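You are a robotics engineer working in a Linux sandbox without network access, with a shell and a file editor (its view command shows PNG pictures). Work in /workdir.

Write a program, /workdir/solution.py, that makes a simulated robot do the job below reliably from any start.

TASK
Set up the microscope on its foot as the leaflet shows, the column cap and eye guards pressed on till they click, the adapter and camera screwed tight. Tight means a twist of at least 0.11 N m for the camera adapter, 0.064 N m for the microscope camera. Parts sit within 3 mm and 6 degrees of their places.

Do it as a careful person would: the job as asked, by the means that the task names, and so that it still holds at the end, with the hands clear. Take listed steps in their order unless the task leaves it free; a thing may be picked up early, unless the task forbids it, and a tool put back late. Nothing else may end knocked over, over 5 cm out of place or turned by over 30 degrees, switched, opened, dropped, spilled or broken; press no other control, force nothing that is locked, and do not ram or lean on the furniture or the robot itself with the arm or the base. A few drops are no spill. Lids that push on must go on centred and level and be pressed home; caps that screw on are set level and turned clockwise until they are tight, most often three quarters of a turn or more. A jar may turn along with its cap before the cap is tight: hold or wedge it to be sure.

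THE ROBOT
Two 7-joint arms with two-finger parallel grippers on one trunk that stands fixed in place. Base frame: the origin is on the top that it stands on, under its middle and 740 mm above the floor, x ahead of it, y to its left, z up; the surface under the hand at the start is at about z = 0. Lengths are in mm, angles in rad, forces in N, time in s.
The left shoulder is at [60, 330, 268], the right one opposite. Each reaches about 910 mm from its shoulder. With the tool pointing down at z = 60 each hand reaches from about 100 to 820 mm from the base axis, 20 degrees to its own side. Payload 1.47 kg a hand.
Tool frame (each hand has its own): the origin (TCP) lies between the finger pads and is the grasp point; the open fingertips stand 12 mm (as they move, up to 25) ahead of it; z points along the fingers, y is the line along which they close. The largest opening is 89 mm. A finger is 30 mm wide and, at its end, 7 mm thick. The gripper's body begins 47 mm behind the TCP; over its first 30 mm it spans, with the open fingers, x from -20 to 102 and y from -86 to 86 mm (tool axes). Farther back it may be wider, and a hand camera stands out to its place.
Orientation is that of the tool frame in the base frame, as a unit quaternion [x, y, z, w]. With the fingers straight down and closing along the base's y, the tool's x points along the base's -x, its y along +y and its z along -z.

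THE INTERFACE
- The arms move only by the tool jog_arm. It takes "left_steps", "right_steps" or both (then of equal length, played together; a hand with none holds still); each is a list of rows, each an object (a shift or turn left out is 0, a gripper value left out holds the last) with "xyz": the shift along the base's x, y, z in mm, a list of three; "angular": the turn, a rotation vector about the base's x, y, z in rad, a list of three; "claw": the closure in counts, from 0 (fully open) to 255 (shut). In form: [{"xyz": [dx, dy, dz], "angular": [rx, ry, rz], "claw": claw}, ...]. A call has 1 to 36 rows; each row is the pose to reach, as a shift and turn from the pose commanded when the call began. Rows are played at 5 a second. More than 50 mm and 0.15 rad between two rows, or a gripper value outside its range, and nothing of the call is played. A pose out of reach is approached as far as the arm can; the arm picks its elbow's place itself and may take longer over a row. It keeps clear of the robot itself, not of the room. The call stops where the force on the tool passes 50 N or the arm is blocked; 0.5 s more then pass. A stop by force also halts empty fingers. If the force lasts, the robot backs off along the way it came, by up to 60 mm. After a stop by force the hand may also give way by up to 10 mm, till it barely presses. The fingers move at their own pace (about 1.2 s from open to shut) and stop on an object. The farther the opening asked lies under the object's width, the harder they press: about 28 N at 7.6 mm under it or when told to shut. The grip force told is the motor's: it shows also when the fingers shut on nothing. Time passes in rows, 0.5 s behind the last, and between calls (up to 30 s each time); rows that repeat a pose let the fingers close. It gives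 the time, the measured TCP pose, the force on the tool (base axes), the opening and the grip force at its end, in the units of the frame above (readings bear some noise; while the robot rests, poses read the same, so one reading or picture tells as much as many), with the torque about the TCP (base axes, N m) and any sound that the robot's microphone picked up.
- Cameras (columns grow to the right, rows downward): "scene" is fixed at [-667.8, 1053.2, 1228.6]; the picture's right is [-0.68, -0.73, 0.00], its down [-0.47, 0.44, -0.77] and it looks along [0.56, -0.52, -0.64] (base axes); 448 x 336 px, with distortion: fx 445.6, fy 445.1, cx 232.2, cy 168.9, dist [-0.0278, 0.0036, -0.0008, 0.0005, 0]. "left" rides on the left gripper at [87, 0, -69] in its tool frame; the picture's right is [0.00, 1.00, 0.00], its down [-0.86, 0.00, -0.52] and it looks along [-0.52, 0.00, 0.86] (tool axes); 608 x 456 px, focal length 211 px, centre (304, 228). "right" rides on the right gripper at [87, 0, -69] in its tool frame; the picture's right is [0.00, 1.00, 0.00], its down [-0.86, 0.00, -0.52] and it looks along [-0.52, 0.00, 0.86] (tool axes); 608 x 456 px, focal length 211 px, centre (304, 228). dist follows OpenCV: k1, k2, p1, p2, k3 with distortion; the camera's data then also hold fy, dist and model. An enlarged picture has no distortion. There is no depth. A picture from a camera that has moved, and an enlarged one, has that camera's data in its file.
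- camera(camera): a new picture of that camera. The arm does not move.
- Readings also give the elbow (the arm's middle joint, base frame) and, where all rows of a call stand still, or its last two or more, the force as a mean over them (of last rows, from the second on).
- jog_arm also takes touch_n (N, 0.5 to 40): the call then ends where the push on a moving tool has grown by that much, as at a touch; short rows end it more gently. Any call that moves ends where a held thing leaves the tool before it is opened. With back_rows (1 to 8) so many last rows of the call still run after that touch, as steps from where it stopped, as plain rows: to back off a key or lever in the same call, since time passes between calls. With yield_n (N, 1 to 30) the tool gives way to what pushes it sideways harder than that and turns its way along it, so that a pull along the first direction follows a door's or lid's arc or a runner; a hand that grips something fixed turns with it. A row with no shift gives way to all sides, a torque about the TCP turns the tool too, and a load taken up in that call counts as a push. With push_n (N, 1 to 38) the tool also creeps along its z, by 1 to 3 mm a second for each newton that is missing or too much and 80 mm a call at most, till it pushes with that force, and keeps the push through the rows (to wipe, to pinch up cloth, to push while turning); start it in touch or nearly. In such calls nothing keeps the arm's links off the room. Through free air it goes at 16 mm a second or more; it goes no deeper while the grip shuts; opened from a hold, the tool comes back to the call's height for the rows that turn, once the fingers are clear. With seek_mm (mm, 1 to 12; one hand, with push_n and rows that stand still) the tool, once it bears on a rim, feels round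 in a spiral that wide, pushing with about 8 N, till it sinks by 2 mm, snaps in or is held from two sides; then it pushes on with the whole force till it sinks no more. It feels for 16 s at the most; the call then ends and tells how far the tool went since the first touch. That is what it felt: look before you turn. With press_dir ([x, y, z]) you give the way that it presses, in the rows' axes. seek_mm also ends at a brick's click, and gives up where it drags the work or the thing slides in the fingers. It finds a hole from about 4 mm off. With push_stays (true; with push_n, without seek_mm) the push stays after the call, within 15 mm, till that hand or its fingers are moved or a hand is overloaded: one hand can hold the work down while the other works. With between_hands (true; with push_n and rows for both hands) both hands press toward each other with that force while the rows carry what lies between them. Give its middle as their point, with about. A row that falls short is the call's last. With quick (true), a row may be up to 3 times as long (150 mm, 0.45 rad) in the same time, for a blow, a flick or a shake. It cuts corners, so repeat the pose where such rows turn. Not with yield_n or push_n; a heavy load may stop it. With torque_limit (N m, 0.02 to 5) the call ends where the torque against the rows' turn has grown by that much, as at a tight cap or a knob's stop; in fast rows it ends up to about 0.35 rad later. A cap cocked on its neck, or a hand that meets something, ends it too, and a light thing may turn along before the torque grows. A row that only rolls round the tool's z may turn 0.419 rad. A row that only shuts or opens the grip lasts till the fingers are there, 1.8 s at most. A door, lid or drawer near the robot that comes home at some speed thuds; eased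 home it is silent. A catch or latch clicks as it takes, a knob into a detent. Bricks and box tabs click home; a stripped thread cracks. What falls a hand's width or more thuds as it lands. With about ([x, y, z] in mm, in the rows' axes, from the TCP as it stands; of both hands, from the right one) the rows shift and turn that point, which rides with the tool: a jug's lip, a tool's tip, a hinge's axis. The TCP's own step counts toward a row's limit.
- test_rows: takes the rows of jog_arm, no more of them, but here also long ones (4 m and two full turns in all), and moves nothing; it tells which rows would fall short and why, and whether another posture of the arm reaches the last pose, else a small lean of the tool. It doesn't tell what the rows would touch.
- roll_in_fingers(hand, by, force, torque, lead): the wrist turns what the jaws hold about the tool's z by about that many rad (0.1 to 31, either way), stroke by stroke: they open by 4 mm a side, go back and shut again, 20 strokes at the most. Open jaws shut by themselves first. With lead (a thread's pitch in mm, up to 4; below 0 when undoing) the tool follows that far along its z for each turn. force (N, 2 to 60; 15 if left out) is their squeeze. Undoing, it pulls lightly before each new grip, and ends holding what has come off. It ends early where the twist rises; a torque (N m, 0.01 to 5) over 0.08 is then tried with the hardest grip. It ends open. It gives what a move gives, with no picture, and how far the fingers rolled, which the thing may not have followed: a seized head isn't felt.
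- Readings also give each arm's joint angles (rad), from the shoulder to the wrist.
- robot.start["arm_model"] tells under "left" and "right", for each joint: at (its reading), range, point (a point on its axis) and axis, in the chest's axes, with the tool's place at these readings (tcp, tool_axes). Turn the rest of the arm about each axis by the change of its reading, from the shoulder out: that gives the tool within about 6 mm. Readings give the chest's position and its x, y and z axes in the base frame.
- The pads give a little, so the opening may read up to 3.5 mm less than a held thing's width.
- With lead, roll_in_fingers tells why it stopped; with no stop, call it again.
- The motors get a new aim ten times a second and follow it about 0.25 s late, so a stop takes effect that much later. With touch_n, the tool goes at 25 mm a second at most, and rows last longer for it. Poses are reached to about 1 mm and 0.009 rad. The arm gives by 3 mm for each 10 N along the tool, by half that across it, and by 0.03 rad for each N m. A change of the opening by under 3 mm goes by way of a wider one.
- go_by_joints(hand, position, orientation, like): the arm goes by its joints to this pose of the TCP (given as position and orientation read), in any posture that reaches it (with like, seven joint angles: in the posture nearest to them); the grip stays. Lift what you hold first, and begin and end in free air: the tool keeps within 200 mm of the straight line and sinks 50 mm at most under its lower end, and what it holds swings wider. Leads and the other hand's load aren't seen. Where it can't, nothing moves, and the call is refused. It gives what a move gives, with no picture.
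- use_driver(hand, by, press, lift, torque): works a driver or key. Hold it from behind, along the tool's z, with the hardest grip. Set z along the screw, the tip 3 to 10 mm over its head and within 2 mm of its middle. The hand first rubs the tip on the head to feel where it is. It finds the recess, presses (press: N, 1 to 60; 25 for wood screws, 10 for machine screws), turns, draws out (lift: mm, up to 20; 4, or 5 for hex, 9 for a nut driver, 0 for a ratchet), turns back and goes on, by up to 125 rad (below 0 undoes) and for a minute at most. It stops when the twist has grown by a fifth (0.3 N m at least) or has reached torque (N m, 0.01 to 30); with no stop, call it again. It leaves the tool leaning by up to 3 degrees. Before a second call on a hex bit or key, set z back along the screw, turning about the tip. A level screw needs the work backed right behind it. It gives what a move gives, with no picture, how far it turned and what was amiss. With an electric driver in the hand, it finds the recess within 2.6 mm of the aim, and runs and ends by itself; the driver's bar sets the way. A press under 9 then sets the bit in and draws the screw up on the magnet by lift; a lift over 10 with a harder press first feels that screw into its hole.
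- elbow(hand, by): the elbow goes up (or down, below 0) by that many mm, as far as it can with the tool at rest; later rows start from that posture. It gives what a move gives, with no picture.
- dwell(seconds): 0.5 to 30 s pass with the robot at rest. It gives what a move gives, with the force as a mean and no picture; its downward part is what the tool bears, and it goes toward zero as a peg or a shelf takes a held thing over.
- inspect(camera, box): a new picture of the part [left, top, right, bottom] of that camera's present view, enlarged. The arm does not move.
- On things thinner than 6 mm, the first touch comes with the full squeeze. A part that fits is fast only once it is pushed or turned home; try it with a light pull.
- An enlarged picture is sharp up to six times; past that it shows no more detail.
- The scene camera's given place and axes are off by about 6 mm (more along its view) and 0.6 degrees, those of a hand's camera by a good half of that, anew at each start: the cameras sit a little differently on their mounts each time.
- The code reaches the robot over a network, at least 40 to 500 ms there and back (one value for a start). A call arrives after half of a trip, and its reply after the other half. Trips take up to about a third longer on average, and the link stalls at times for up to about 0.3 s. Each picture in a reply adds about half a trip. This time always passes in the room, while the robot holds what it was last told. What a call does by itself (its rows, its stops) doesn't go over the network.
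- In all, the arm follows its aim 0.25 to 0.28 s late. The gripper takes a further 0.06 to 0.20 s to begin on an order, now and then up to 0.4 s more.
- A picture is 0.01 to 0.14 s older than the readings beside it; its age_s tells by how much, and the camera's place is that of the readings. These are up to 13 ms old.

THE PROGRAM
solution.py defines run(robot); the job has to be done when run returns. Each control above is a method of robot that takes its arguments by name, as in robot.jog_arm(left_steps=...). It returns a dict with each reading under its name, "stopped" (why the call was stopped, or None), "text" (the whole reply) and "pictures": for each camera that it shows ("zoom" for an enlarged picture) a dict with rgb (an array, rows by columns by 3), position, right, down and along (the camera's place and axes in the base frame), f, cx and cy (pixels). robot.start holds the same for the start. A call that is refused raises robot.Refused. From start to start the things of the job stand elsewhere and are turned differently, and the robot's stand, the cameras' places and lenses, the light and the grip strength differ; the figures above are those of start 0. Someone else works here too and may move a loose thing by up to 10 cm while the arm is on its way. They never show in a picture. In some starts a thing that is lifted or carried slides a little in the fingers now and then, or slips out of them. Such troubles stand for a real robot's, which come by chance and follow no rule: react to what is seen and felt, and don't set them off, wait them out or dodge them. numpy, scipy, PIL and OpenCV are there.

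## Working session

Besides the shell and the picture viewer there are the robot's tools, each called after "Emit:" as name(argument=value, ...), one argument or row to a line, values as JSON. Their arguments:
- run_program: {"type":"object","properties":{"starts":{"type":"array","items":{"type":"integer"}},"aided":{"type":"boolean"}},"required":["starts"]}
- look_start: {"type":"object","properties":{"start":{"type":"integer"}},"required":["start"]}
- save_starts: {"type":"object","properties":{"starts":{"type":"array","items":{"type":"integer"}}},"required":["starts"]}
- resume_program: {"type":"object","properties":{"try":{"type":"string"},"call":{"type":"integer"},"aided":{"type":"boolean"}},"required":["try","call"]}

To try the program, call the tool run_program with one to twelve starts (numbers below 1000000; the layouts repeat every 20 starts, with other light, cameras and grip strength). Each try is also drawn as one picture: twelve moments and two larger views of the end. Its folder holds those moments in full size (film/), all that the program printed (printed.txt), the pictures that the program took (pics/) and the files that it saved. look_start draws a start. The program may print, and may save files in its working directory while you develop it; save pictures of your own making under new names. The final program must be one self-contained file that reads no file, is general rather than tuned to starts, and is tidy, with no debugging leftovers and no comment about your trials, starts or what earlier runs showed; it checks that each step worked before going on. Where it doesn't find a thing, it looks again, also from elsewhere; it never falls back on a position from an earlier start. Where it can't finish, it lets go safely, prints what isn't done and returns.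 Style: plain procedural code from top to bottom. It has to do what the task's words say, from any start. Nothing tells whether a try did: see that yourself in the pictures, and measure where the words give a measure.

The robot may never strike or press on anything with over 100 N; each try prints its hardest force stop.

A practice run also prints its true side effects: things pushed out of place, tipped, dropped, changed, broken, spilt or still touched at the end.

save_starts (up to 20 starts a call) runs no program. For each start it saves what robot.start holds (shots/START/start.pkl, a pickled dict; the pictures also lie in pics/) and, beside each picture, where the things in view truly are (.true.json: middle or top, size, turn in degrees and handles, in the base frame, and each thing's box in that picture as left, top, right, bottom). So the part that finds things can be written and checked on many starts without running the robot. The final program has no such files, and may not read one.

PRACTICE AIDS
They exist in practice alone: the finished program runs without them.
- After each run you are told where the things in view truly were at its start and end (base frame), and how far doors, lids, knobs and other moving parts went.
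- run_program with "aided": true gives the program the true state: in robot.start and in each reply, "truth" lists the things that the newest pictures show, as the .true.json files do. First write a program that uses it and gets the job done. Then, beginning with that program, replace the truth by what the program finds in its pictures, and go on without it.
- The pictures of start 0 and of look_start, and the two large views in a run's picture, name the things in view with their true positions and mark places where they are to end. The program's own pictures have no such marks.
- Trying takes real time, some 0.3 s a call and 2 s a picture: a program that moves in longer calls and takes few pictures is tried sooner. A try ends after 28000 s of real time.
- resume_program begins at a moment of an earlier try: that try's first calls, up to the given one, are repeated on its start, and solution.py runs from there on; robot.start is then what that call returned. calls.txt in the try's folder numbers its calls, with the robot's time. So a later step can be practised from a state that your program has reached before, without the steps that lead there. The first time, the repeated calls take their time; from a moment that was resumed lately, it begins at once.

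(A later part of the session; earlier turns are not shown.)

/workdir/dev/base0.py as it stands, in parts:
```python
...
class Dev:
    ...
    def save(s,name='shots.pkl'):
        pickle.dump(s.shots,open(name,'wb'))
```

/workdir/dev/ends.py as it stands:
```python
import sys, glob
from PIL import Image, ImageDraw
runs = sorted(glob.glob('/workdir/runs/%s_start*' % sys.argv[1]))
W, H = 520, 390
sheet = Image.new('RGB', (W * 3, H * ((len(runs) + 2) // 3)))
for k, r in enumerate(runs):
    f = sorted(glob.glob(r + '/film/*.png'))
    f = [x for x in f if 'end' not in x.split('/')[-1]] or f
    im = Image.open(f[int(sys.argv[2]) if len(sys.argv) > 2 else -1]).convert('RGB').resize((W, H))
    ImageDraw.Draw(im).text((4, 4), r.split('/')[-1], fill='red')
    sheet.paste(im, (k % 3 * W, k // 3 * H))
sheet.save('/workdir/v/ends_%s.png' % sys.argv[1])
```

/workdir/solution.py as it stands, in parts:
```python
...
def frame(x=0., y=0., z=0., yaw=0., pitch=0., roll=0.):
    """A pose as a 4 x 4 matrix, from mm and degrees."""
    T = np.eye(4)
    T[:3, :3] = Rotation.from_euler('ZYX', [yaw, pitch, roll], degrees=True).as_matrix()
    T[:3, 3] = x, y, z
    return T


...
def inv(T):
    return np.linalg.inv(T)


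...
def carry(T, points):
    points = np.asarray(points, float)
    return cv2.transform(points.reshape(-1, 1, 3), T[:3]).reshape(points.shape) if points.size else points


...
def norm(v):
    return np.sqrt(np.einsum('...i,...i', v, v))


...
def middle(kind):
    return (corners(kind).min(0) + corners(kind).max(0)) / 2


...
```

Emit:
run_program(
  starts=[162,165,177,178,179,180],
)

```text
start 162: the program ran to its end; ended at 1061 s after 508 calls; force stops 0; side effects: none; picture: runs/033_start162/film.png
truly, at the start (base frame, mm): microscope foot middle [177.0, -130.0, 39.0], turned 15.0 degrees; board clamp middle [334.0, -71.0, 8.0], turned 80.0 degrees; practice board middle [222.0, 55.0, 14.0], turned -90.0 degrees; spot lamp middle [393.0, 102.0, 34.0], turned 20.0 degrees; spot lamp middle [409.0, 228.0, 34.0], turned 97.0 degrees; microscope column middle [286.0, 124.0, 97.0], turned -2.0 degrees; spacer sleeve middle [116.0, 194.0, 18.0], turned 169.0 degrees; focus bracket middle [599.0, -10.0, 32.0], turned 102.0 degrees; zoom body middle [503.0, -140.0, 48.0], turned 151.0 degrees; prism head middle [421.0, -433.0, 35.0], turned 92.0 degrees; microscope eyepiece middle [90.0, -444.0, 25.0], turned -53.0 degrees; microscope eyepiece middle [403.0, -329.0, 25.0], turned -172.0 degrees; column cap middle [476.0, 48.0, 7.0], turned 106.0 degrees; eye guard middle [400.0, -597.0, 7.0], turned 120.0 degrees; eye guard middle [226.0, -306.0, 7.0], turned -115.0 degrees; camera adapter middle [337.0, -410.0, 18.0], turned 179.0 degrees
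truly, at the end (base frame, mm): microscope foot middle [177.0, -130.0, 39.0], turned 15.0 degrees; board clamp middle [181.0, -144.0, 26.0], turned 15.0 degrees; practice board middle [181.0, -144.0, 32.0], turned 16.0 degrees; spot lamp middle [126.0, -159.0, 52.0], turned 15.0 degrees; spot lamp middle [236.0, -129.0, 52.0], turned -165.0 degrees; microscope column middle [155.0, -53.0, 115.0], turned 15.0 degrees; spacer sleeve middle [155.0, -53.0, 96.0], turned -165.0 degrees; focus bracket middle [170.0, -105.0, 145.0], turned 15.0 degrees; zoom body middle [181.0, -146.0, 151.0], turned 13.0 degrees; prism head middle [182.0, -152.0, 219.0], turned 13.0 degrees; microscope eyepiece middle [161.0, -198.0, 248.0], turned 29.0 degrees; microscope eyepiece middle [221.0, -184.0, 248.0], turned 120.0 degrees; column cap middle [156.0, -54.0, 211.0], turned -167.0 degrees; eye guard middle [225.0, -199.0, 269.0], turned 133.0 degrees; eye guard middle [164.0, -213.0, 269.0], turned -136.0 degrees; camera adapter middle [176.0, -126.0, 251.0], turned -164.0 degrees
The microscope is set up.

start 165: the program ran to its end; ended at 1109 s after 502 calls; force stops 0; side effects: none; picture: runs/033_start165/film.png
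truly, at the start (base frame, mm): microscope foot middle [402.0, -344.0, 39.0], turned -92.0 degrees; board clamp middle [214.0, -303.0, 8.0], turned -125.0 degrees; practice board middle [272.0, -95.0, 14.0], turned -90.0 degrees; spot lamp middle [351.0, -47.0, 34.0], turned 138.0 degrees; spot lamp middle [433.0, 58.0, 34.0], turned -163.0 degrees; microscope column middle [383.0, -186.0, 97.0], turned -40.0 degrees; focus bracket middle [553.0, -94.0, 32.0], turned 83.0 degrees; zoom body middle [395.0, -641.0, 48.0], turned -41.0 degrees; prism head middle [421.0, -523.0, 35.0], turned 172.0 degrees; microscope eyepiece middle [414.0, -740.0, 25.0], turned -54.0 degrees; microscope eyepiece middle [220.0, -515.0, 25.0], turned 4.0 degrees; column cap middle [641.0, -276.0, 7.0], turned -68.0 degrees; eye guard middle [255.0, -571.0, 7.0], turned 127.0 degrees; eye guard middle [156.0, -416.0, 7.0], turned -143.0 degrees; camera adapter middle [121.0, -578.0, 18.0], turned 166.0 degrees; microscope camera middle [273.0, -724.0, 20.0], turned 12.0 degrees
truly, at the end (base frame, mm): microscope foot middle [402.0, -344.0, 39.0], turned -92.0 degrees; board clamp middle [387.0, -343.0, 26.0], turned 88.0 degrees; practice board middle [386.0, -343.0, 32.0], turned -92.0 degrees; spot lamp middle [388.0, -287.0, 52.0], turned -91.0 degrees; spot lamp middle [385.0, -401.0, 52.0], turned 88.0 degrees; microscope column middle [481.0, -346.0, 115.0], turned 89.0 degrees; spacer sleeve middle [481.0, -347.0, 96.0], turned -92.0 degrees; focus bracket middle [427.0, -345.0, 145.0], turned -91.0 degrees; zoom body middle [385.0, -344.0, 151.0], turned -94.0 degrees; prism head middle [379.0, -344.0, 219.0], turned -94.0 degrees; microscope eyepiece middle [337.0,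 -372.0, 248.0], turned -19.0 degrees; microscope eyepiece middle [342.0, -311.0, 248.0], turned 55.0 degrees; column cap middle [480.0, -346.0, 211.0], turned -54.0 degrees; eye guard middle [322.0, -371.0, 269.0], turned -54.0 degrees; eye guard middle [326.0, -310.0, 269.0], turned -112.0 degrees; camera adapter middle [405.0, -346.0, 251.0], turned -172.0 degrees
The microscope is set up.

start 177: the program ran to its end; ended at 1221 s after 637 calls; force stops 0; side effects: none; picture: runs/033_start177/film.png
truly, at the start (base frame, mm): microscope foot middle [367.0, 87.0, 39.0], turned -89.0 degrees; board clamp middle [591.0, 62.0, 8.0], turned 175.0 degrees; practice board middle [272.0, 305.0, 14.0], turned -90.0 degrees; spot lamp middle [481.0, 298.0, 34.0], turned 175.0 degrees; spot lamp middle [364.0, 364.0, 34.0], turned 156.0 degrees; microscope column middle [514.0, 477.0, 97.0], turned -23.0 degrees; spacer sleeve middle [371.0, 279.0, 18.0], turned 7.0 degrees; focus bracket middle [609.0, 234.0, 32.0], turned 159.0 degrees; zoom body middle [175.0, -81.0, 48.0], turned -44.0 degrees; prism head middle [466.0, -165.0, 35.0], turned 85.0 degrees; microscope eyepiece middle [170.0, 97.0, 25.0], turned 67.0 degrees; microscope eyepiece middle [314.0, -229.0, 25.0], turned 101.0 degrees; column cap middle [122.0, 217.0, 7.0], turned -49.0 degrees; eye guard middle [131.0, -214.0, 7.0], turned -114.0 degrees; eye guard middle [363.0, -111.0, 7.0], turned 88.0 degrees; camera adapter middle [298.0, -381.0, 18.0], turned -108.0 degrees
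truly, at the end (base frame, mm): microscope foot middle [368.0, 87.0, 39.0], turned -89.0 degrees; board clamp middle [353.0, 86.0, 26.0], turned -89.0 degrees; practice board middle [353.0, 86.0, 32.0], turned -89.0 degrees; spot lamp middle [352.0, 143.0, 52.0], turned -89.0 degrees; spot lamp middle [353.0, 29.0, 52.0], turned 91.0 degrees; microscope column middle [447.0, 88.0, 115.0], turned -89.0 degrees; spacer sleeve middle [447.0, 88.0, 96.0], turned -89.0 degrees; focus bracket middle [393.0, 88.0, 145.0], turned -89.0 degrees; zoom body middle [351.0, 87.0, 151.0], turned 88.0 degrees; prism head middle [345.0, 87.0, 219.0], turned -90.0 degrees; microscope eyepiece middle [306.0, 119.0, 248.0], turned 103.0 degrees; microscope eyepiece middle [305.0, 57.0, 248.0], turned 145.0 degrees; column cap middle [446.0, 88.0, 211.0], turned -119.0 degrees; eye guard middle [290.0, 119.0, 269.0], turned -131.0 degrees; eye guard middle [290.0, 57.0, 269.0], turned -10.0 degrees; camera adapter middle [371.0, 87.0, 251.0], turned 157.0 degrees
The microscope is set up.

start 178: the program ran to its end; ended at 1188 s after 551 calls; force stops 0; side effects: none; picture: runs/033_start178/film.png
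truly, at the start (base frame, mm): microscope foot middle [375.0, 9.0, 39.0], turned -91.0 degrees; board clamp middle [530.0, 146.0, 8.0], turned 12.0 degrees; practice board middle [272.0, 205.0, 14.0], turned -90.0 degrees; spot lamp middle [455.0, 394.0, 34.0], turned 119.0 degrees; spot lamp middle [463.0, 248.0, 34.0], turned 32.0 degrees; microscope column middle [371.0, 302.0, 97.0], turned 176.0 degrees; spacer sleeve middle [202.0, 288.0, 18.0], turned -16.0 degrees; focus bracket middle [593.0, 2.0, 32.0], turned -18.0 degrees; zoom body middle [155.0, -153.0, 48.0], turned 162.0 degrees; prism head middle [422.0, -163.0, 35.0], turned -73.0 degrees; microscope eyepiece middle [352.0, -277.0, 25.0], turned 160.0 degrees; microscope eyepiece middle [448.0, -499.0, 25.0], turned 54.0 degrees; column cap middle [470.0, 330.0, 7.0], turned -107.0 degrees; eye guard middle [215.0, -479.0, 7.0], turned -147.0 degrees; eye guard middle [386.0, -360.0, 7.0], turned 11.0 degrees; camera adapter middle [174.0, -272.0, 18.0], turned -80.0 degrees
truly, at the end (base frame, mm): microscope foot middle [375.0, 9.0, 39.0], turned -91.0 degrees; board clamp middle [361.0, 9.0, 26.0], turned -91.0 degrees; practice board middle [361.0, 9.0, 32.0], turned -91.0 degrees; spot lamp middle [360.0, -48.0, 52.0], turned 89.0 degrees; spot lamp middle [361.0, 66.0, 52.0], turned -91.0 degrees; microscope column middle [455.0, 8.0, 115.0], turned 89.0 degrees; spacer sleeve middle [455.0, 8.0, 96.0], turned -91.0 degrees; focus bracket middle [400.0, 9.0, 145.0], turned -91.0 degrees; zoom body middle [359.0, 10.0, 151.0], turned -92.0 degrees; prism head middle [353.0, 10.0, 219.0], turned -90.0 degrees; microscope eyepiece middle [314.0, -21.0, 248.0], turned -85.0 degrees;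 column cap middle [454.0, 8.0, 211.0], turned -153.0 degrees; eye guard middle [298.0, 42.0, 269.0], turned 153.0 degrees; eye guard middle [298.0, -21.0, 269.0], turned -83.0 degrees; camera adapter middle [380.0, 10.0, 251.0], turned 74.0 degrees; microscope camera middle [379.0, 10.0, 283.0], turned -176.0 degrees
The microscope is set up.

start 179: the program ran to its end; ended at 1105 s after 479 calls; force stops 0; side effects: none; picture: runs/033_start179/film.png
truly, at the start (base frame, mm): microscope foot middle [425.0, 6.0, 39.0], turned -170.0 degrees; board clamp middle [484.0, 363.0, 8.0], turned -178.0 degrees; practice board middle [272.0, 305.0, 14.0], turned -90.0 degrees; spot lamp middle [437.0, 255.0, 34.0], turned -177.0 degrees; spot lamp middle [364.0, 212.0, 34.0], turned -157.0 degrees; microscope column middle [182.0, 197.0, 97.0], turned 160.0 degrees; spacer sleeve middle [567.0, 131.0, 18.0], turned -79.0 degrees; focus bracket middle [208.0, 438.0, 32.0], turned -93.0 degrees; zoom body middle [99.0, -189.0, 48.0], turned -74.0 degrees; prism head middle [453.0, -194.0, 35.0], turned -2.0 degrees; microscope eyepiece middle [357.0, -233.0, 25.0], turned 88.0 degrees; microscope eyepiece middle [280.0, 20.0, 25.0], turned 119.0 degrees; column cap middle [374.0, 360.0, 7.0], turned 20.0 degrees; eye guard middle [260.0, -193.0, 7.0], turned -46.0 degrees; eye guard middle [250.0, -53.0, 7.0], turned -99.0 degrees; camera adapter middle [272.0, -256.0, 18.0], turned 171.0 degrees
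truly, at the end (base frame, mm): microscope foot middle [425.0, 6.0, 39.0], turned -170.0 degrees; board clamp middle [422.0, 20.0, 26.0], turned -170.0 degrees; practice board middle [422.0, 20.0, 32.0], turned -170.0 degrees; spot lamp middle [478.0, 31.0, 52.0], turned -170.0 degrees; spot lamp middle [366.0, 10.0, 52.0], turned 10.0 degrees; spacer sleeve middle [439.0, -73.0, 96.0], turned 10.0 degrees; focus bracket middle [430.0, -19.0, 145.0], turned -170.0 degrees; zoom body middle [422.0, 22.0, 151.0], turned 7.0 degrees; prism head middle [421.0, 29.0, 219.0], turned -173.0 degrees; microscope eyepiece middle [385.0, 64.0, 248.0], turned 31.0 degrees; microscope eyepiece middle [447.0, 72.0, 248.0], turned -83.0 degrees; column cap middle [439.0, -72.0, 211.0], turned -96.0 degrees; eye guard middle [383.0, 79.0, 269.0], turned 153.0 degrees; eye guard middle [445.0, 87.0, 269.0], turned -165.0 degrees; camera adapter middle [424.0, 2.0, 251.0], turned 83.0 degrees; microscope camera middle [424.0, 3.0, 283.0], turned 7.0 degrees
The microscope is set up.

start 180: the program ran to its end; ended at 1284 s after 572 calls; force stops 0; side effects: none; picture: runs/033_start180/film.png
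truly, at the start (base frame, mm): microscope foot middle [370.0, 150.0, 39.0], turned -90.0 degrees; board clamp middle [391.0, 311.0, 8.0], turned -48.0 degrees; practice board middle [272.0, 405.0, 14.0], turned -90.0 degrees; spot lamp middle [237.0, 310.0, 34.0], turned 9.0 degrees; spot lamp middle [472.0, 434.0, 34.0], turned 157.0 degrees; microscope column middle [628.0, 376.0, 97.0], turned 4.0 degrees; spacer sleeve middle [379.0, 538.0, 18.0], turned -127.0 degrees; focus bracket middle [575.0, 251.0, 32.0], turned 100.0 degrees; zoom body middle [153.0, 190.0, 48.0], turned 173.0 degrees; prism head middle [443.0, -68.0, 35.0], turned 63.0 degrees; microscope eyepiece middle [225.0, 5.0, 25.0], turned -176.0 degrees; microscope eyepiece middle [452.0, -213.0, 25.0], turned 121.0 degrees; column cap middle [509.0, 363.0, 7.0], turned -41.0 degrees; eye guard middle [175.0, 74.0, 7.0], turned 180.0 degrees; eye guard middle [134.0, -257.0, 7.0], turned -137.0 degrees; camera adapter middle [341.0, -53.0, 18.0], turned -91.0 degrees
truly, at the end (base frame, mm): microscope foot middle [370.0, 150.0, 39.0], turned -90.0 degrees; board clamp middle [355.0, 150.0, 26.0], turned -90.0 degrees; practice board middle [355.0, 150.0, 32.0], turned -90.0 degrees; spot lamp middle [355.0, 207.0, 52.0], turned -90.0 degrees; spot lamp middle [355.0, 93.0, 52.0], turned 90.0 degrees; microscope column middle [449.0, 150.0, 115.0], turned 90.0 degrees; spacer sleeve middle [450.0, 150.0, 96.0], turned -90.0 degrees; focus bracket middle [395.0, 150.0, 145.0], turned -90.0 degrees; zoom body middle [355.0, 151.0, 151.0], turned 89.0 degrees; prism head middle [348.0, 151.0, 219.0], turned -91.0 degrees; microscope eyepiece middle [309.0, 182.0, 248.0], turned -123.0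 degrees; microscope eyepiece middle [308.0, 120.0, 248.0], turned 164.0 degrees; column cap middle [449.0, 150.0, 211.0], turned -71.0 degrees; eye guard middle [293.0, 120.0, 269.0], turned 89.0 degrees; eye guard middle [293.0, 182.0, 269.0], turned 53.0 degrees; camera adapter middle [375.0, 150.0, 251.0], turned -153.0 degrees
The microscope is set up.
```

```bash
cd /workdir && python dev/ends.py 033 && python - <<'E'
from PIL import Image, ImageDraw
import glob
runs = sorted(glob.glob('/workdir/runs/03[23]_start*'))
sheet = Image.new('RGB', (380*4, 285*3))
for k, r in enumerate(runs):
    f = max(glob.glob(r + '/pics/*_zoom.png'), key=lambda p: int(p.split('/')[-1].split('_')[0]))
    im = Image.open(f).convert('RGB').resize((380, 285)); ImageDraw.Draw(im).text((4, 4), r[-12:], fill='red')
    sheet.paste(im, (k % 4 * 380, k // 4 * 285))
sheet.save('/workdir/v/last_zooms.png')

import numpy as np
# foot, clamp, board, lamp, lamp, column, sleeve, bracket, zoom, head, eyepiece x2, cap, guard x2, adapter
D = {
161: [(367,47,39,-97),(353,48,26,83),(353,48,32,-97),(359,105,52,-97),(345,-8,52,82),(446,37,115,83),(447,37,96,-97),(392,43,145,-97),(352,49,151,-98),(345,50,219,-97),(310,85,248,0),(303,24,248,0),(445,37,211,0),(295,87,269,0),(287,26,269,0),(372,46,251,0)],
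166: [(349,-97,39,-89),(334,-98,26,91),(334,-98,32,-89),(333,-41,52,-89),(335,-155,52,92),(428,-96,115,91),(429,-96,96,-89),(374,-97,145,-89),(332,-98,151,89),(326,-98,219,-90),(287,-129,248,0),(287,-67,248,0),(427,-96,211,0),(271,-129,269,0),(271,-67,269,0),(353,-98,251,0)],
168: [(380,-237,39,-79),(366,-240,26,102),(366,-240,32,-78),(354,-184,52,-77),(377,-296,52,101),(458,-221,115,101),(459,-221,96,101),(405,-232,145,-79),(364,-241,151,-81),(358,-242,219,-80),(324,-279,248,0),(314,-218,248,0),(457,-222,211,0),(309,-282,269,0),(298,-221,269,0),(384,-237,251,0)],
173: [(359,103,39,-87),(345,103,26,93),(345,103,32,-87),(347,46,52,93),(342,159,52,-87),(439,107,115,93),(439,107,96,93),(385,105,145,-87),(343,103,151,-89),(337,102,219,-88),(298,70,248,0),(296,132,248,0),(438,107,211,0),(281,131,269,0),(283,70,269,0),(363,103,251,0)],
174: [(375,-137,39,-92),(360,-137,26,-92),(360,-137,32,-92),(361,-80,52,-92),(358,-193,52,88),(454,-140,115,-92),(454,-140,96,88),(400,-139,145,-92),(358,-138,151,85),(352,-138,219,-95),(309,-165,248,0),(315,-103,248,0),(453,-140,211,0),(299,-102,269,0),(294,-164,269,0),(378,-140,251,0)],
176: [(290,-292,39,97),(306,-290,26,97),(306,-291,32,97),(299,-233,52,-83),(312,-347,52,97),(212,-301,115,97),(211,-301,96,-83),(265,-294,145,97),(307,-290,151,93),(313,-289,219,93),(351,-256,248,0),(355,-317,248,0),(212,-301,211,0),(367,-255,269,0),(370,-317,269,0),(287,-290,251,0)],
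162: [(177,-130,39,15),(181,-144,26,15),(181,-144,32,16),(126,-159,52,15),(236,-129,52,-165),(155,-53,115,15),(155,-53,96,-165),(170,-105,145,15),(181,-146,151,13),(182,-152,219,13),(161,-198,248,0),(221,-184,248,0),(156,-54,211,0),(225,-199,269,0),(164,-213,269,0),(176,-126,251,0)],
165: [(402,-344,39,-92),(387,-343,26,88),(386,-343,32,-92),(388,-287,52,-91),(385,-401,52,88),(481,-346,115,89),(481,-347,96,-92),(427,-345,145,-91),(385,-344,151,-94),(379,-344,219,-94),(337,-372,248,0),(342,-311,248,0),(480,-346,211,0),(322,-371,269,0),(326,-310,269,0),(405,-346,251,0)],
177: [(368,87,39,-89),(353,86,26,-89),(353,86,32,-89),(352,143,52,-89),(353,29,52,91),(447,88,115,-89),(447,88,96,-89),(393,88,145,-89),(351,87,151,88),(345,87,219,-90),(306,119,248,0),(305,57,248,0),(446,88,211,0),(290,119,269,0),(290,57,269,0),(371,87,251,0)],
178: [(375,9,39,-91),(361,9,26,-91),(361,9,32,-91),(360,-48,52,89),(361,66,52,-91),(455,8,115,89),(455,8,96,-91),(400,9,145,-91),(359,10,151,-92),(353,10,219,-90),(314,-21,248,0),None,(454,8,211,0),(298,42,269,0),(298,-21,269,0),(380,10,251,0)],
179: [(425,6,39,-170),(422,20,26,-170),(422,20,32,-170),(478,31,52,-170),(366,10,52,10),None,(439,-73,96,10),(430,-19,145,-170),(422,22,151,7),(421,29,219,-173),(385,64,248,0),(447,72,248,0),(439,-72,211,0),(383,79,269,0),(445,87,269,0),(424,2,251,0)],
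180: [(370,150,39,-90),(355,150,26,-90),(355,150,32,-90),(355,207,52,-90),(355,93,52,90),(449,150,115,90),(450,150,96,-90),(395,150,145,-90),(355,151,151,89),(348,151,219,-91),(309,182,248,0),(308,120,248,0),(449,150,211,0),(293,120,269,0),(293,182,269,0),(375,150,251,0)]}
names='foot clamp board lamp lamp column sleeve bracket zoom head eyep eyep cap guard guard adapter'.split()
import importlib.util
sp=importlib.util.spec_from_file_location('s','/workdir/solution.py'); S=importlib.util.module_from_spec(sp); sp.loader.exec_module(S)
poses=[np.eye(4)]; nominal={}
for st in S.STEPS:
    poses.append(poses[st['on']]@st['seat']); p=S.carry(poses[-1],S.middle(st['kind'])); p[0]=abs(p[0]); nominal[st['kind'][:4]]=p
print({k:v.round(1).tolist() for k,v in nominal.items()})
def local(p,o):
    v=S.carry(S.inv(S.frame(o[0],o[1],0,o[3])),p[:3]); v[0]=abs(v[0]); return v
for s,d in D.items():
    e={f'{n}{k}':np.linalg.norm(local(p,d[0])-nominal[n[:4]]) for k,(n,p) in enumerate(zip(names,d)) if k and p}
    low={k:v for k,v in e.items() if k[:4] not in('eyep','guar','adap')}
    top={f'{n}{k}':np.linalg.norm(local(p,d[9])+nominal['head']*[1,1,0]-nominal[n[:4]]) for k,(n,p) in enumerate(zip(names,d)) if p and n[:4] in('eyep','guar','adap')}
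    yaw=max(abs((p[3]-d[0][3]+90)%180-90) for p in d[1:10] if p)
    print(s,'up to head vs foot %.1f (%s)'%(max(low.values()),max(low,key=low.get)),'| on head vs head %.1f'%max(top.values()),'| on head vs foot %.1f'%max(v for k,v in e.items() if k not in low),'| worst turn',yaw)
E
```

```text
{'clam': [0.0, -15.0, 25.5], 'boar': [0.0, -15.0, 32.0], 'lamp': [56.8, -15.0, 52.3], 'colu': [0.0, 80.0, 115.0], 'slee': [0.0, 80.0, 96.0], 'brac': [0.0, 26.2, 146.0], 'cap': [0.0, 80.0, 211.0], 'zoom': [0.0, -15.0, 150.3], 'head': [0.0, -19.9, 220.1], 'eyep': [31.0, -58.6, 249.5], 'guar': [31.0, -73.8, 271.1], 'adap': [0.0, 7.4, 252.5], 'came': [0.0, 7.4, 282.7]}
161 up to head vs foot 2.6 (head9) | on head vs head 2.2 | on head vs foot 3.7 | worst turn 1
166 up to head vs foot 3.4 (head9) | on head vs head 2.4 | on head vs foot 5.2 | worst turn 2
168 up to head vs foot 3.0 (head9) | on head vs head 2.6 | on head vs foot 5.0 | worst turn 2
173 up to head vs foot 2.4 (head9) | on head vs head 2.6 | on head vs foot 4.8 | worst turn 2
174 up to head vs foot 3.7 (head9) | on head vs head 2.9 | on head vs foot 6.7 | worst turn 3
176 up to head vs foot 3.5 (head9) | on head vs head 2.8 | on head vs foot 8.3 | worst turn 4
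162 up to head vs foot 3.0 (head9) | on head vs head 2.6 | on head vs foot 6.2 | worst turn 2
165 up to head vs foot 3.4 (head9) | on head vs head 2.6 | on head vs foot 5.8 | worst turn 2
177 up to head vs foot 3.3 (head9) | on head vs head 2.6 | on head vs foot 5.7 | worst turn 3
178 up to head vs foot 2.5 (head9) | on head vs head 2.6 | on head vs foot 4.4 | worst turn 1
179 up to head vs foot 3.6 (head9) | on head vs head 2.2 | on head vs foot 6.2 | worst turn 3
180 up to head vs foot 2.6 (head9) | on head vs head 2.8 | on head vs foot 4.0 | worst turn 1
```

View /workdir/v/last_zooms.png

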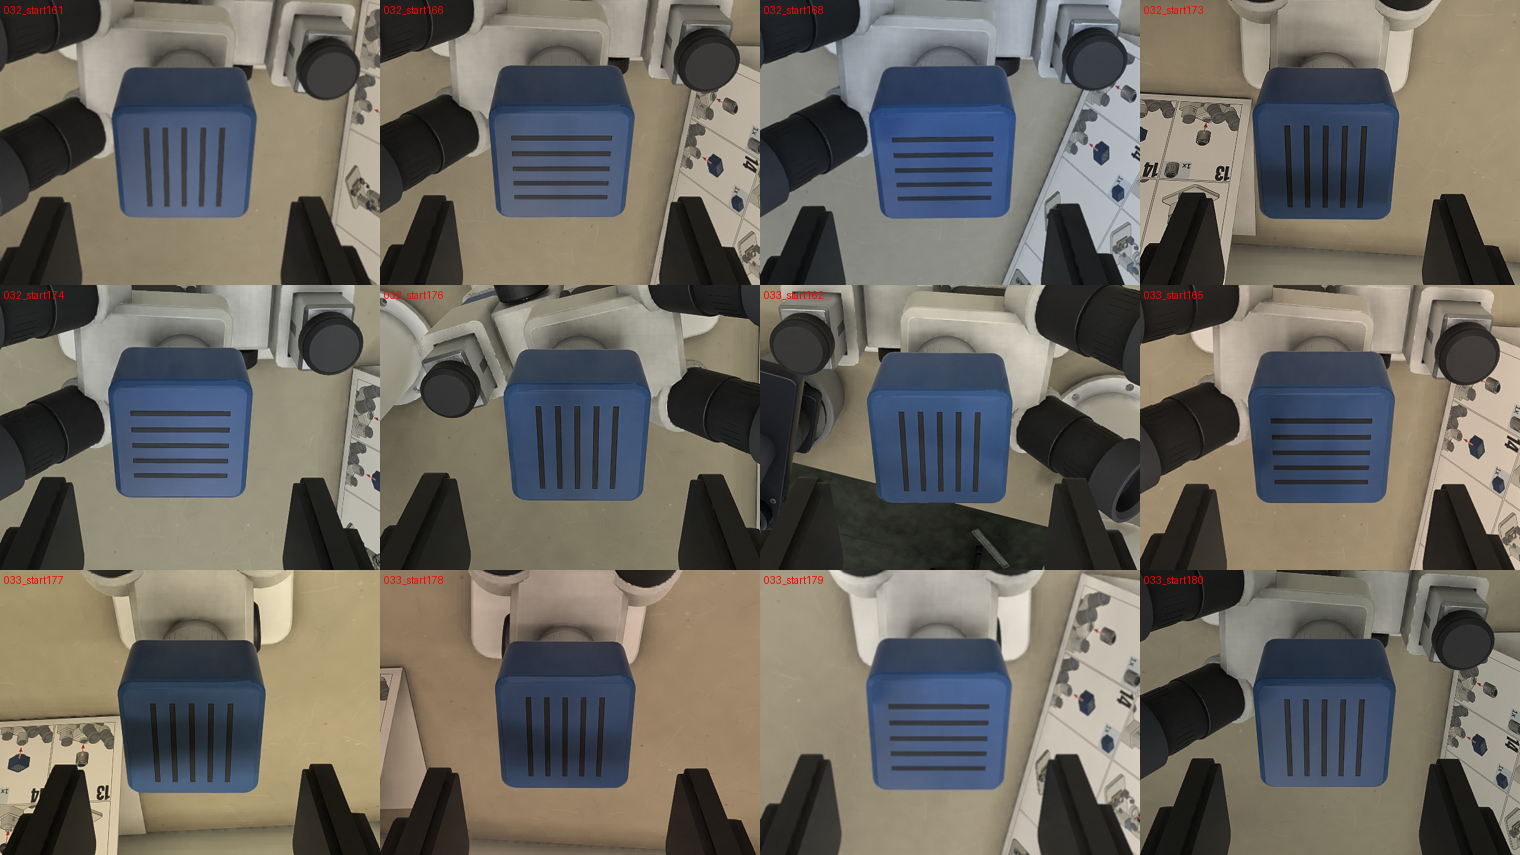

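View /workdir/v/ends_033.png

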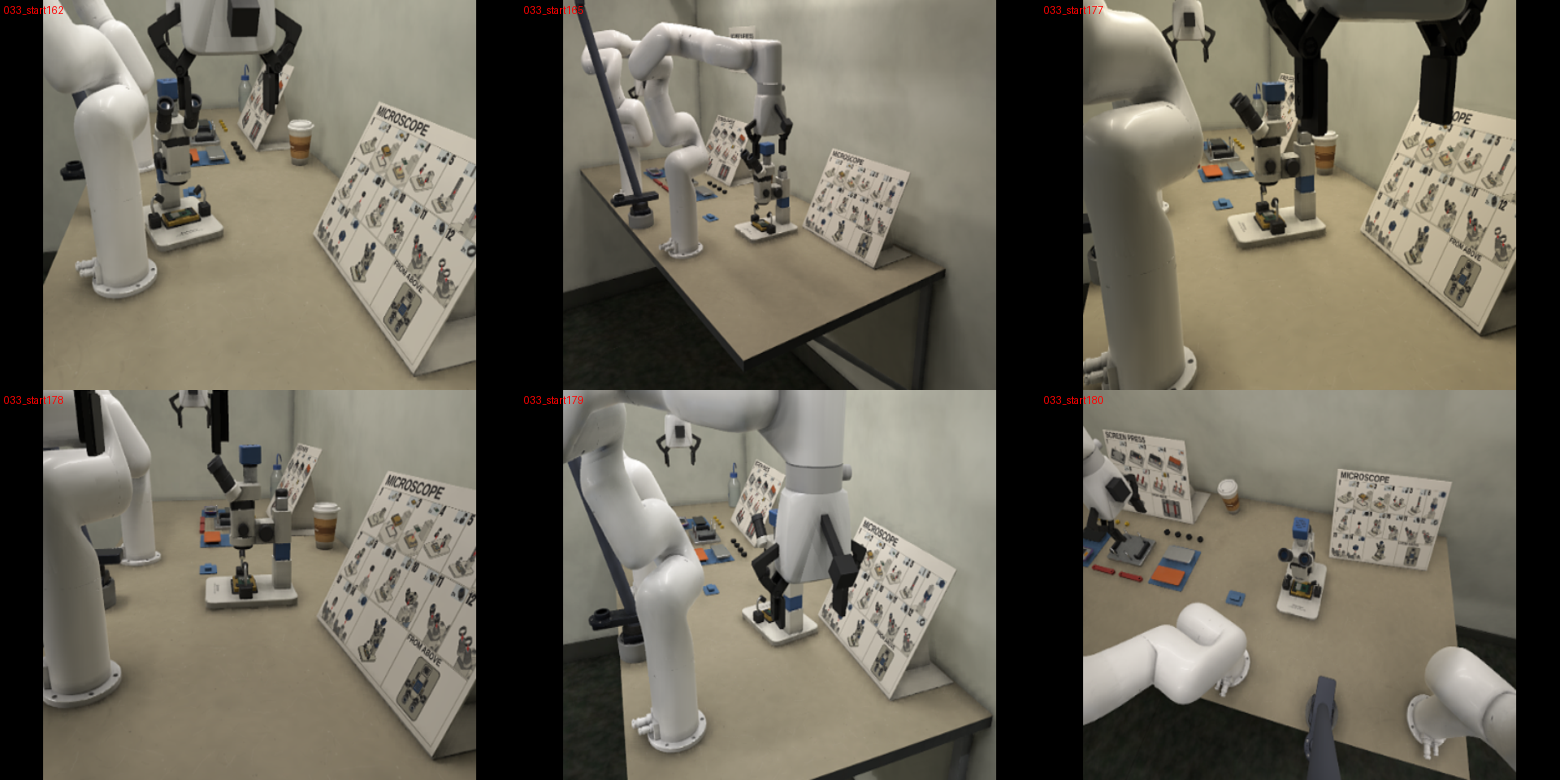

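```bash
cd /workdir && python - <<'E'
import glob
for r in sorted(glob.glob('runs/03[023]_start*')):
    rows=[l.split() for l in open(r+'/calls.txt') if l[0].isdigit()]
    t=[float(x[1]) for x in rows]; n=[x[3] for x in rows]
    # a search is the only place where two pictures follow each other with no move between
    s=[(k+1,round(t[k])) for k in range(1,len(n)) if n[k]==n[k-1]=='inspect' and n[k-2]!='inspect']
    print(r[5:], len(n),'calls', n.count('inspect'),'pictures', 'joints',n.count('go_by_joints'), 'searches', s[:8], len(s))
E
ls runs/033_start177/pics | grep png | tr '\n' ' '
```

```text
030_start140 496 calls 69 pictures joints 0 searches [(325, 747)] 1
030_start141 1192 calls 270 pictures joints 1 searches [(60, 162), (69, 180), (86, 250), (104, 322), (109, 331), (115, 342), (147, 444), (157, 470)] 41
030_start143 605 calls 93 pictures joints 0 searches [(72, 183), (386, 869), (398, 914), (405, 932), (417, 979), (425, 993)] 6
030_start144 494 calls 66 pictures joints 0 searches [] 0
030_start146 712 calls 133 pictures joints 1 searches [(61, 174), (73, 209), (93, 297), (106, 356), (121, 424), (138, 516), (158, 626), (178, 724)] 13
030_start147 478 calls 64 pictures joints 0 searches [] 0
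030_start148 1089 calls 221 pictures joints 1 searches [(62, 182), (71, 211), (79, 234), (92, 270), (103, 311), (109, 323), (120, 356), (134, 409)] 32
030_start149 519 calls 69 pictures joints 0 searches [] 0
030_start150 473 calls 64 pictures joints 0 searches [] 0
030_start151 609 calls 76 pictures joints 0 searches [(296, 681), (324, 778)] 2
030_start152 552 calls 81 pictures joints 0 searches [(61, 167), (333, 830)] 2
030_start155 486 calls 66 pictures joints 0 searches [(333, 722)] 1
032_start161 521 calls 69 pictures joints 0 searches [] 0
032_start166 570 calls 75 pictures joints 0 searches [(77, 204)] 1
032_start168 578 calls 73 pictures joints 0 searches [] 0
032_start173 505 calls 69 pictures joints 0 searches [] 0
032_start174 529 calls 73 pictures joints 0 searches [(92, 238)] 1
032_start176 618 calls 89 pictures joints 0 searches [(76, 173), (98, 215), (142, 302), (186, 395)] 4
033_start162 508 calls 67 pictures joints 0 searches [] 0
033_start165 502 calls 67 pictures joints 0 searches [] 0
033_start177 637 calls 90 pictures joints 0 searches [(206, 363), (221, 401), (262, 466), (483, 849)] 4
033_start178 551 calls 72 pictures joints 1 searches [(76, 180)] 1
033_start179 479 calls 65 pictures joints 0 searches [] 0
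033_start180 572 calls 76 pictures joints 0 searches [(117, 253)] 1
000_left.png 000_right.png 000_scene.png 004_zoom.png 008_zoom.png 010_zoom.png 014_zoom.png 016_zoom.png 021_zoom.png 025_zoom.png 027_zoom.png 034_zoom.png 040_zoom.png 045_zoom.png 056_zoom.png 062_zoom.png 068_zoom.png 073_zoom.png 079_zoom.png 085_zoom.png 090_zoom.png 101_zoom.png 110_zoom.png 116_zoom.png 124_zoom.png 132_zoom.png 140_zoom.png 150_zoom.png 159_zoom.png 164_zoom.png 173_zoom.png 184_zoom.png 191_zoom.png 200_zoom.png 207_zoom.png 219_zoom.png 224_zoom.png 237_zoom.png 238_zoom.png 239_zoom.png 248_zoom.png 253_zoom.png 254_zoom.png 255_zoom.png 262_zoom.png 267_zoom.png 277_zoom.png 284_zoom.png 289_zoom.png 297_zoom.png 298_zoom.png 299_zoom.png 300_zoom.png 306_zoom.png 312_zoom.png 321_zoom.png 337_zoom.png 342_zoom.png 351_zoom.png 358_zoom.png 365_zoom.png 373_zoom.png 378_zoom.png 393_zoom.png 398_zoom.png 405_zoom.png 411_zoom.png 421_zoom.png 431_zoom.png 438_zoom.png 443_zoom.png 452_zoom.png 460_zoom.png 465_zoom.png 474_zoom.png 481_zoom.png 486_zoom.png 496_zoom.png 505_zoom.png 517_zoom.png 525_zoom.png 530_zoom.png 531_zoom.png 539_zoom.png 544_zoom.png 552_zoom.png 560_zoom.png 566_zoom.png 575_zoom.png 625_zoom.png 630_zoom.png 638_zoom.png 688_zoom.png 
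```

```bash
cd /workdir && python - <<'E'
import glob
from PIL import Image, ImageDraw
cases=[]
for r in sorted(glob.glob('runs/03[23]_start*')):
    rows=[l.split() for l in open(r+'/calls.txt') if l[0].isdigit()]
    n=[x[3] for x in rows]
    pics=sorted(glob.glob(r+'/pics/*_zoom.png'), key=lambda p:int(p.split('/')[-1].split('_')[0]))
    for k in range(1,len(n)):
        if n[k]==n[k-1]=='inspect' and n[k-2]!='inspect':
            i=n[:k].count('inspect')-1
            cases.append((r[-3:]+' call %d'%k, pics[i-1:i+3]))
W,H=196,147
sheet=Image.new('RGB',(W*8+10,H*((len(cases)+1)//2)))
for c,(name,ps) in enumerate(cases):
    for j,p in enumerate(ps):
        im=Image.open(p).convert('RGB').resize((W,H), Image.LANCZOS)
        if j==0: ImageDraw.Draw(im).text((3,3),name,fill='red')
        sheet.paste(im,((c%2)*(4*W+10)+j*W,c//2*H))
sheet.save('v/searches.png'); print(len(cases))
E
```

```text
12
```

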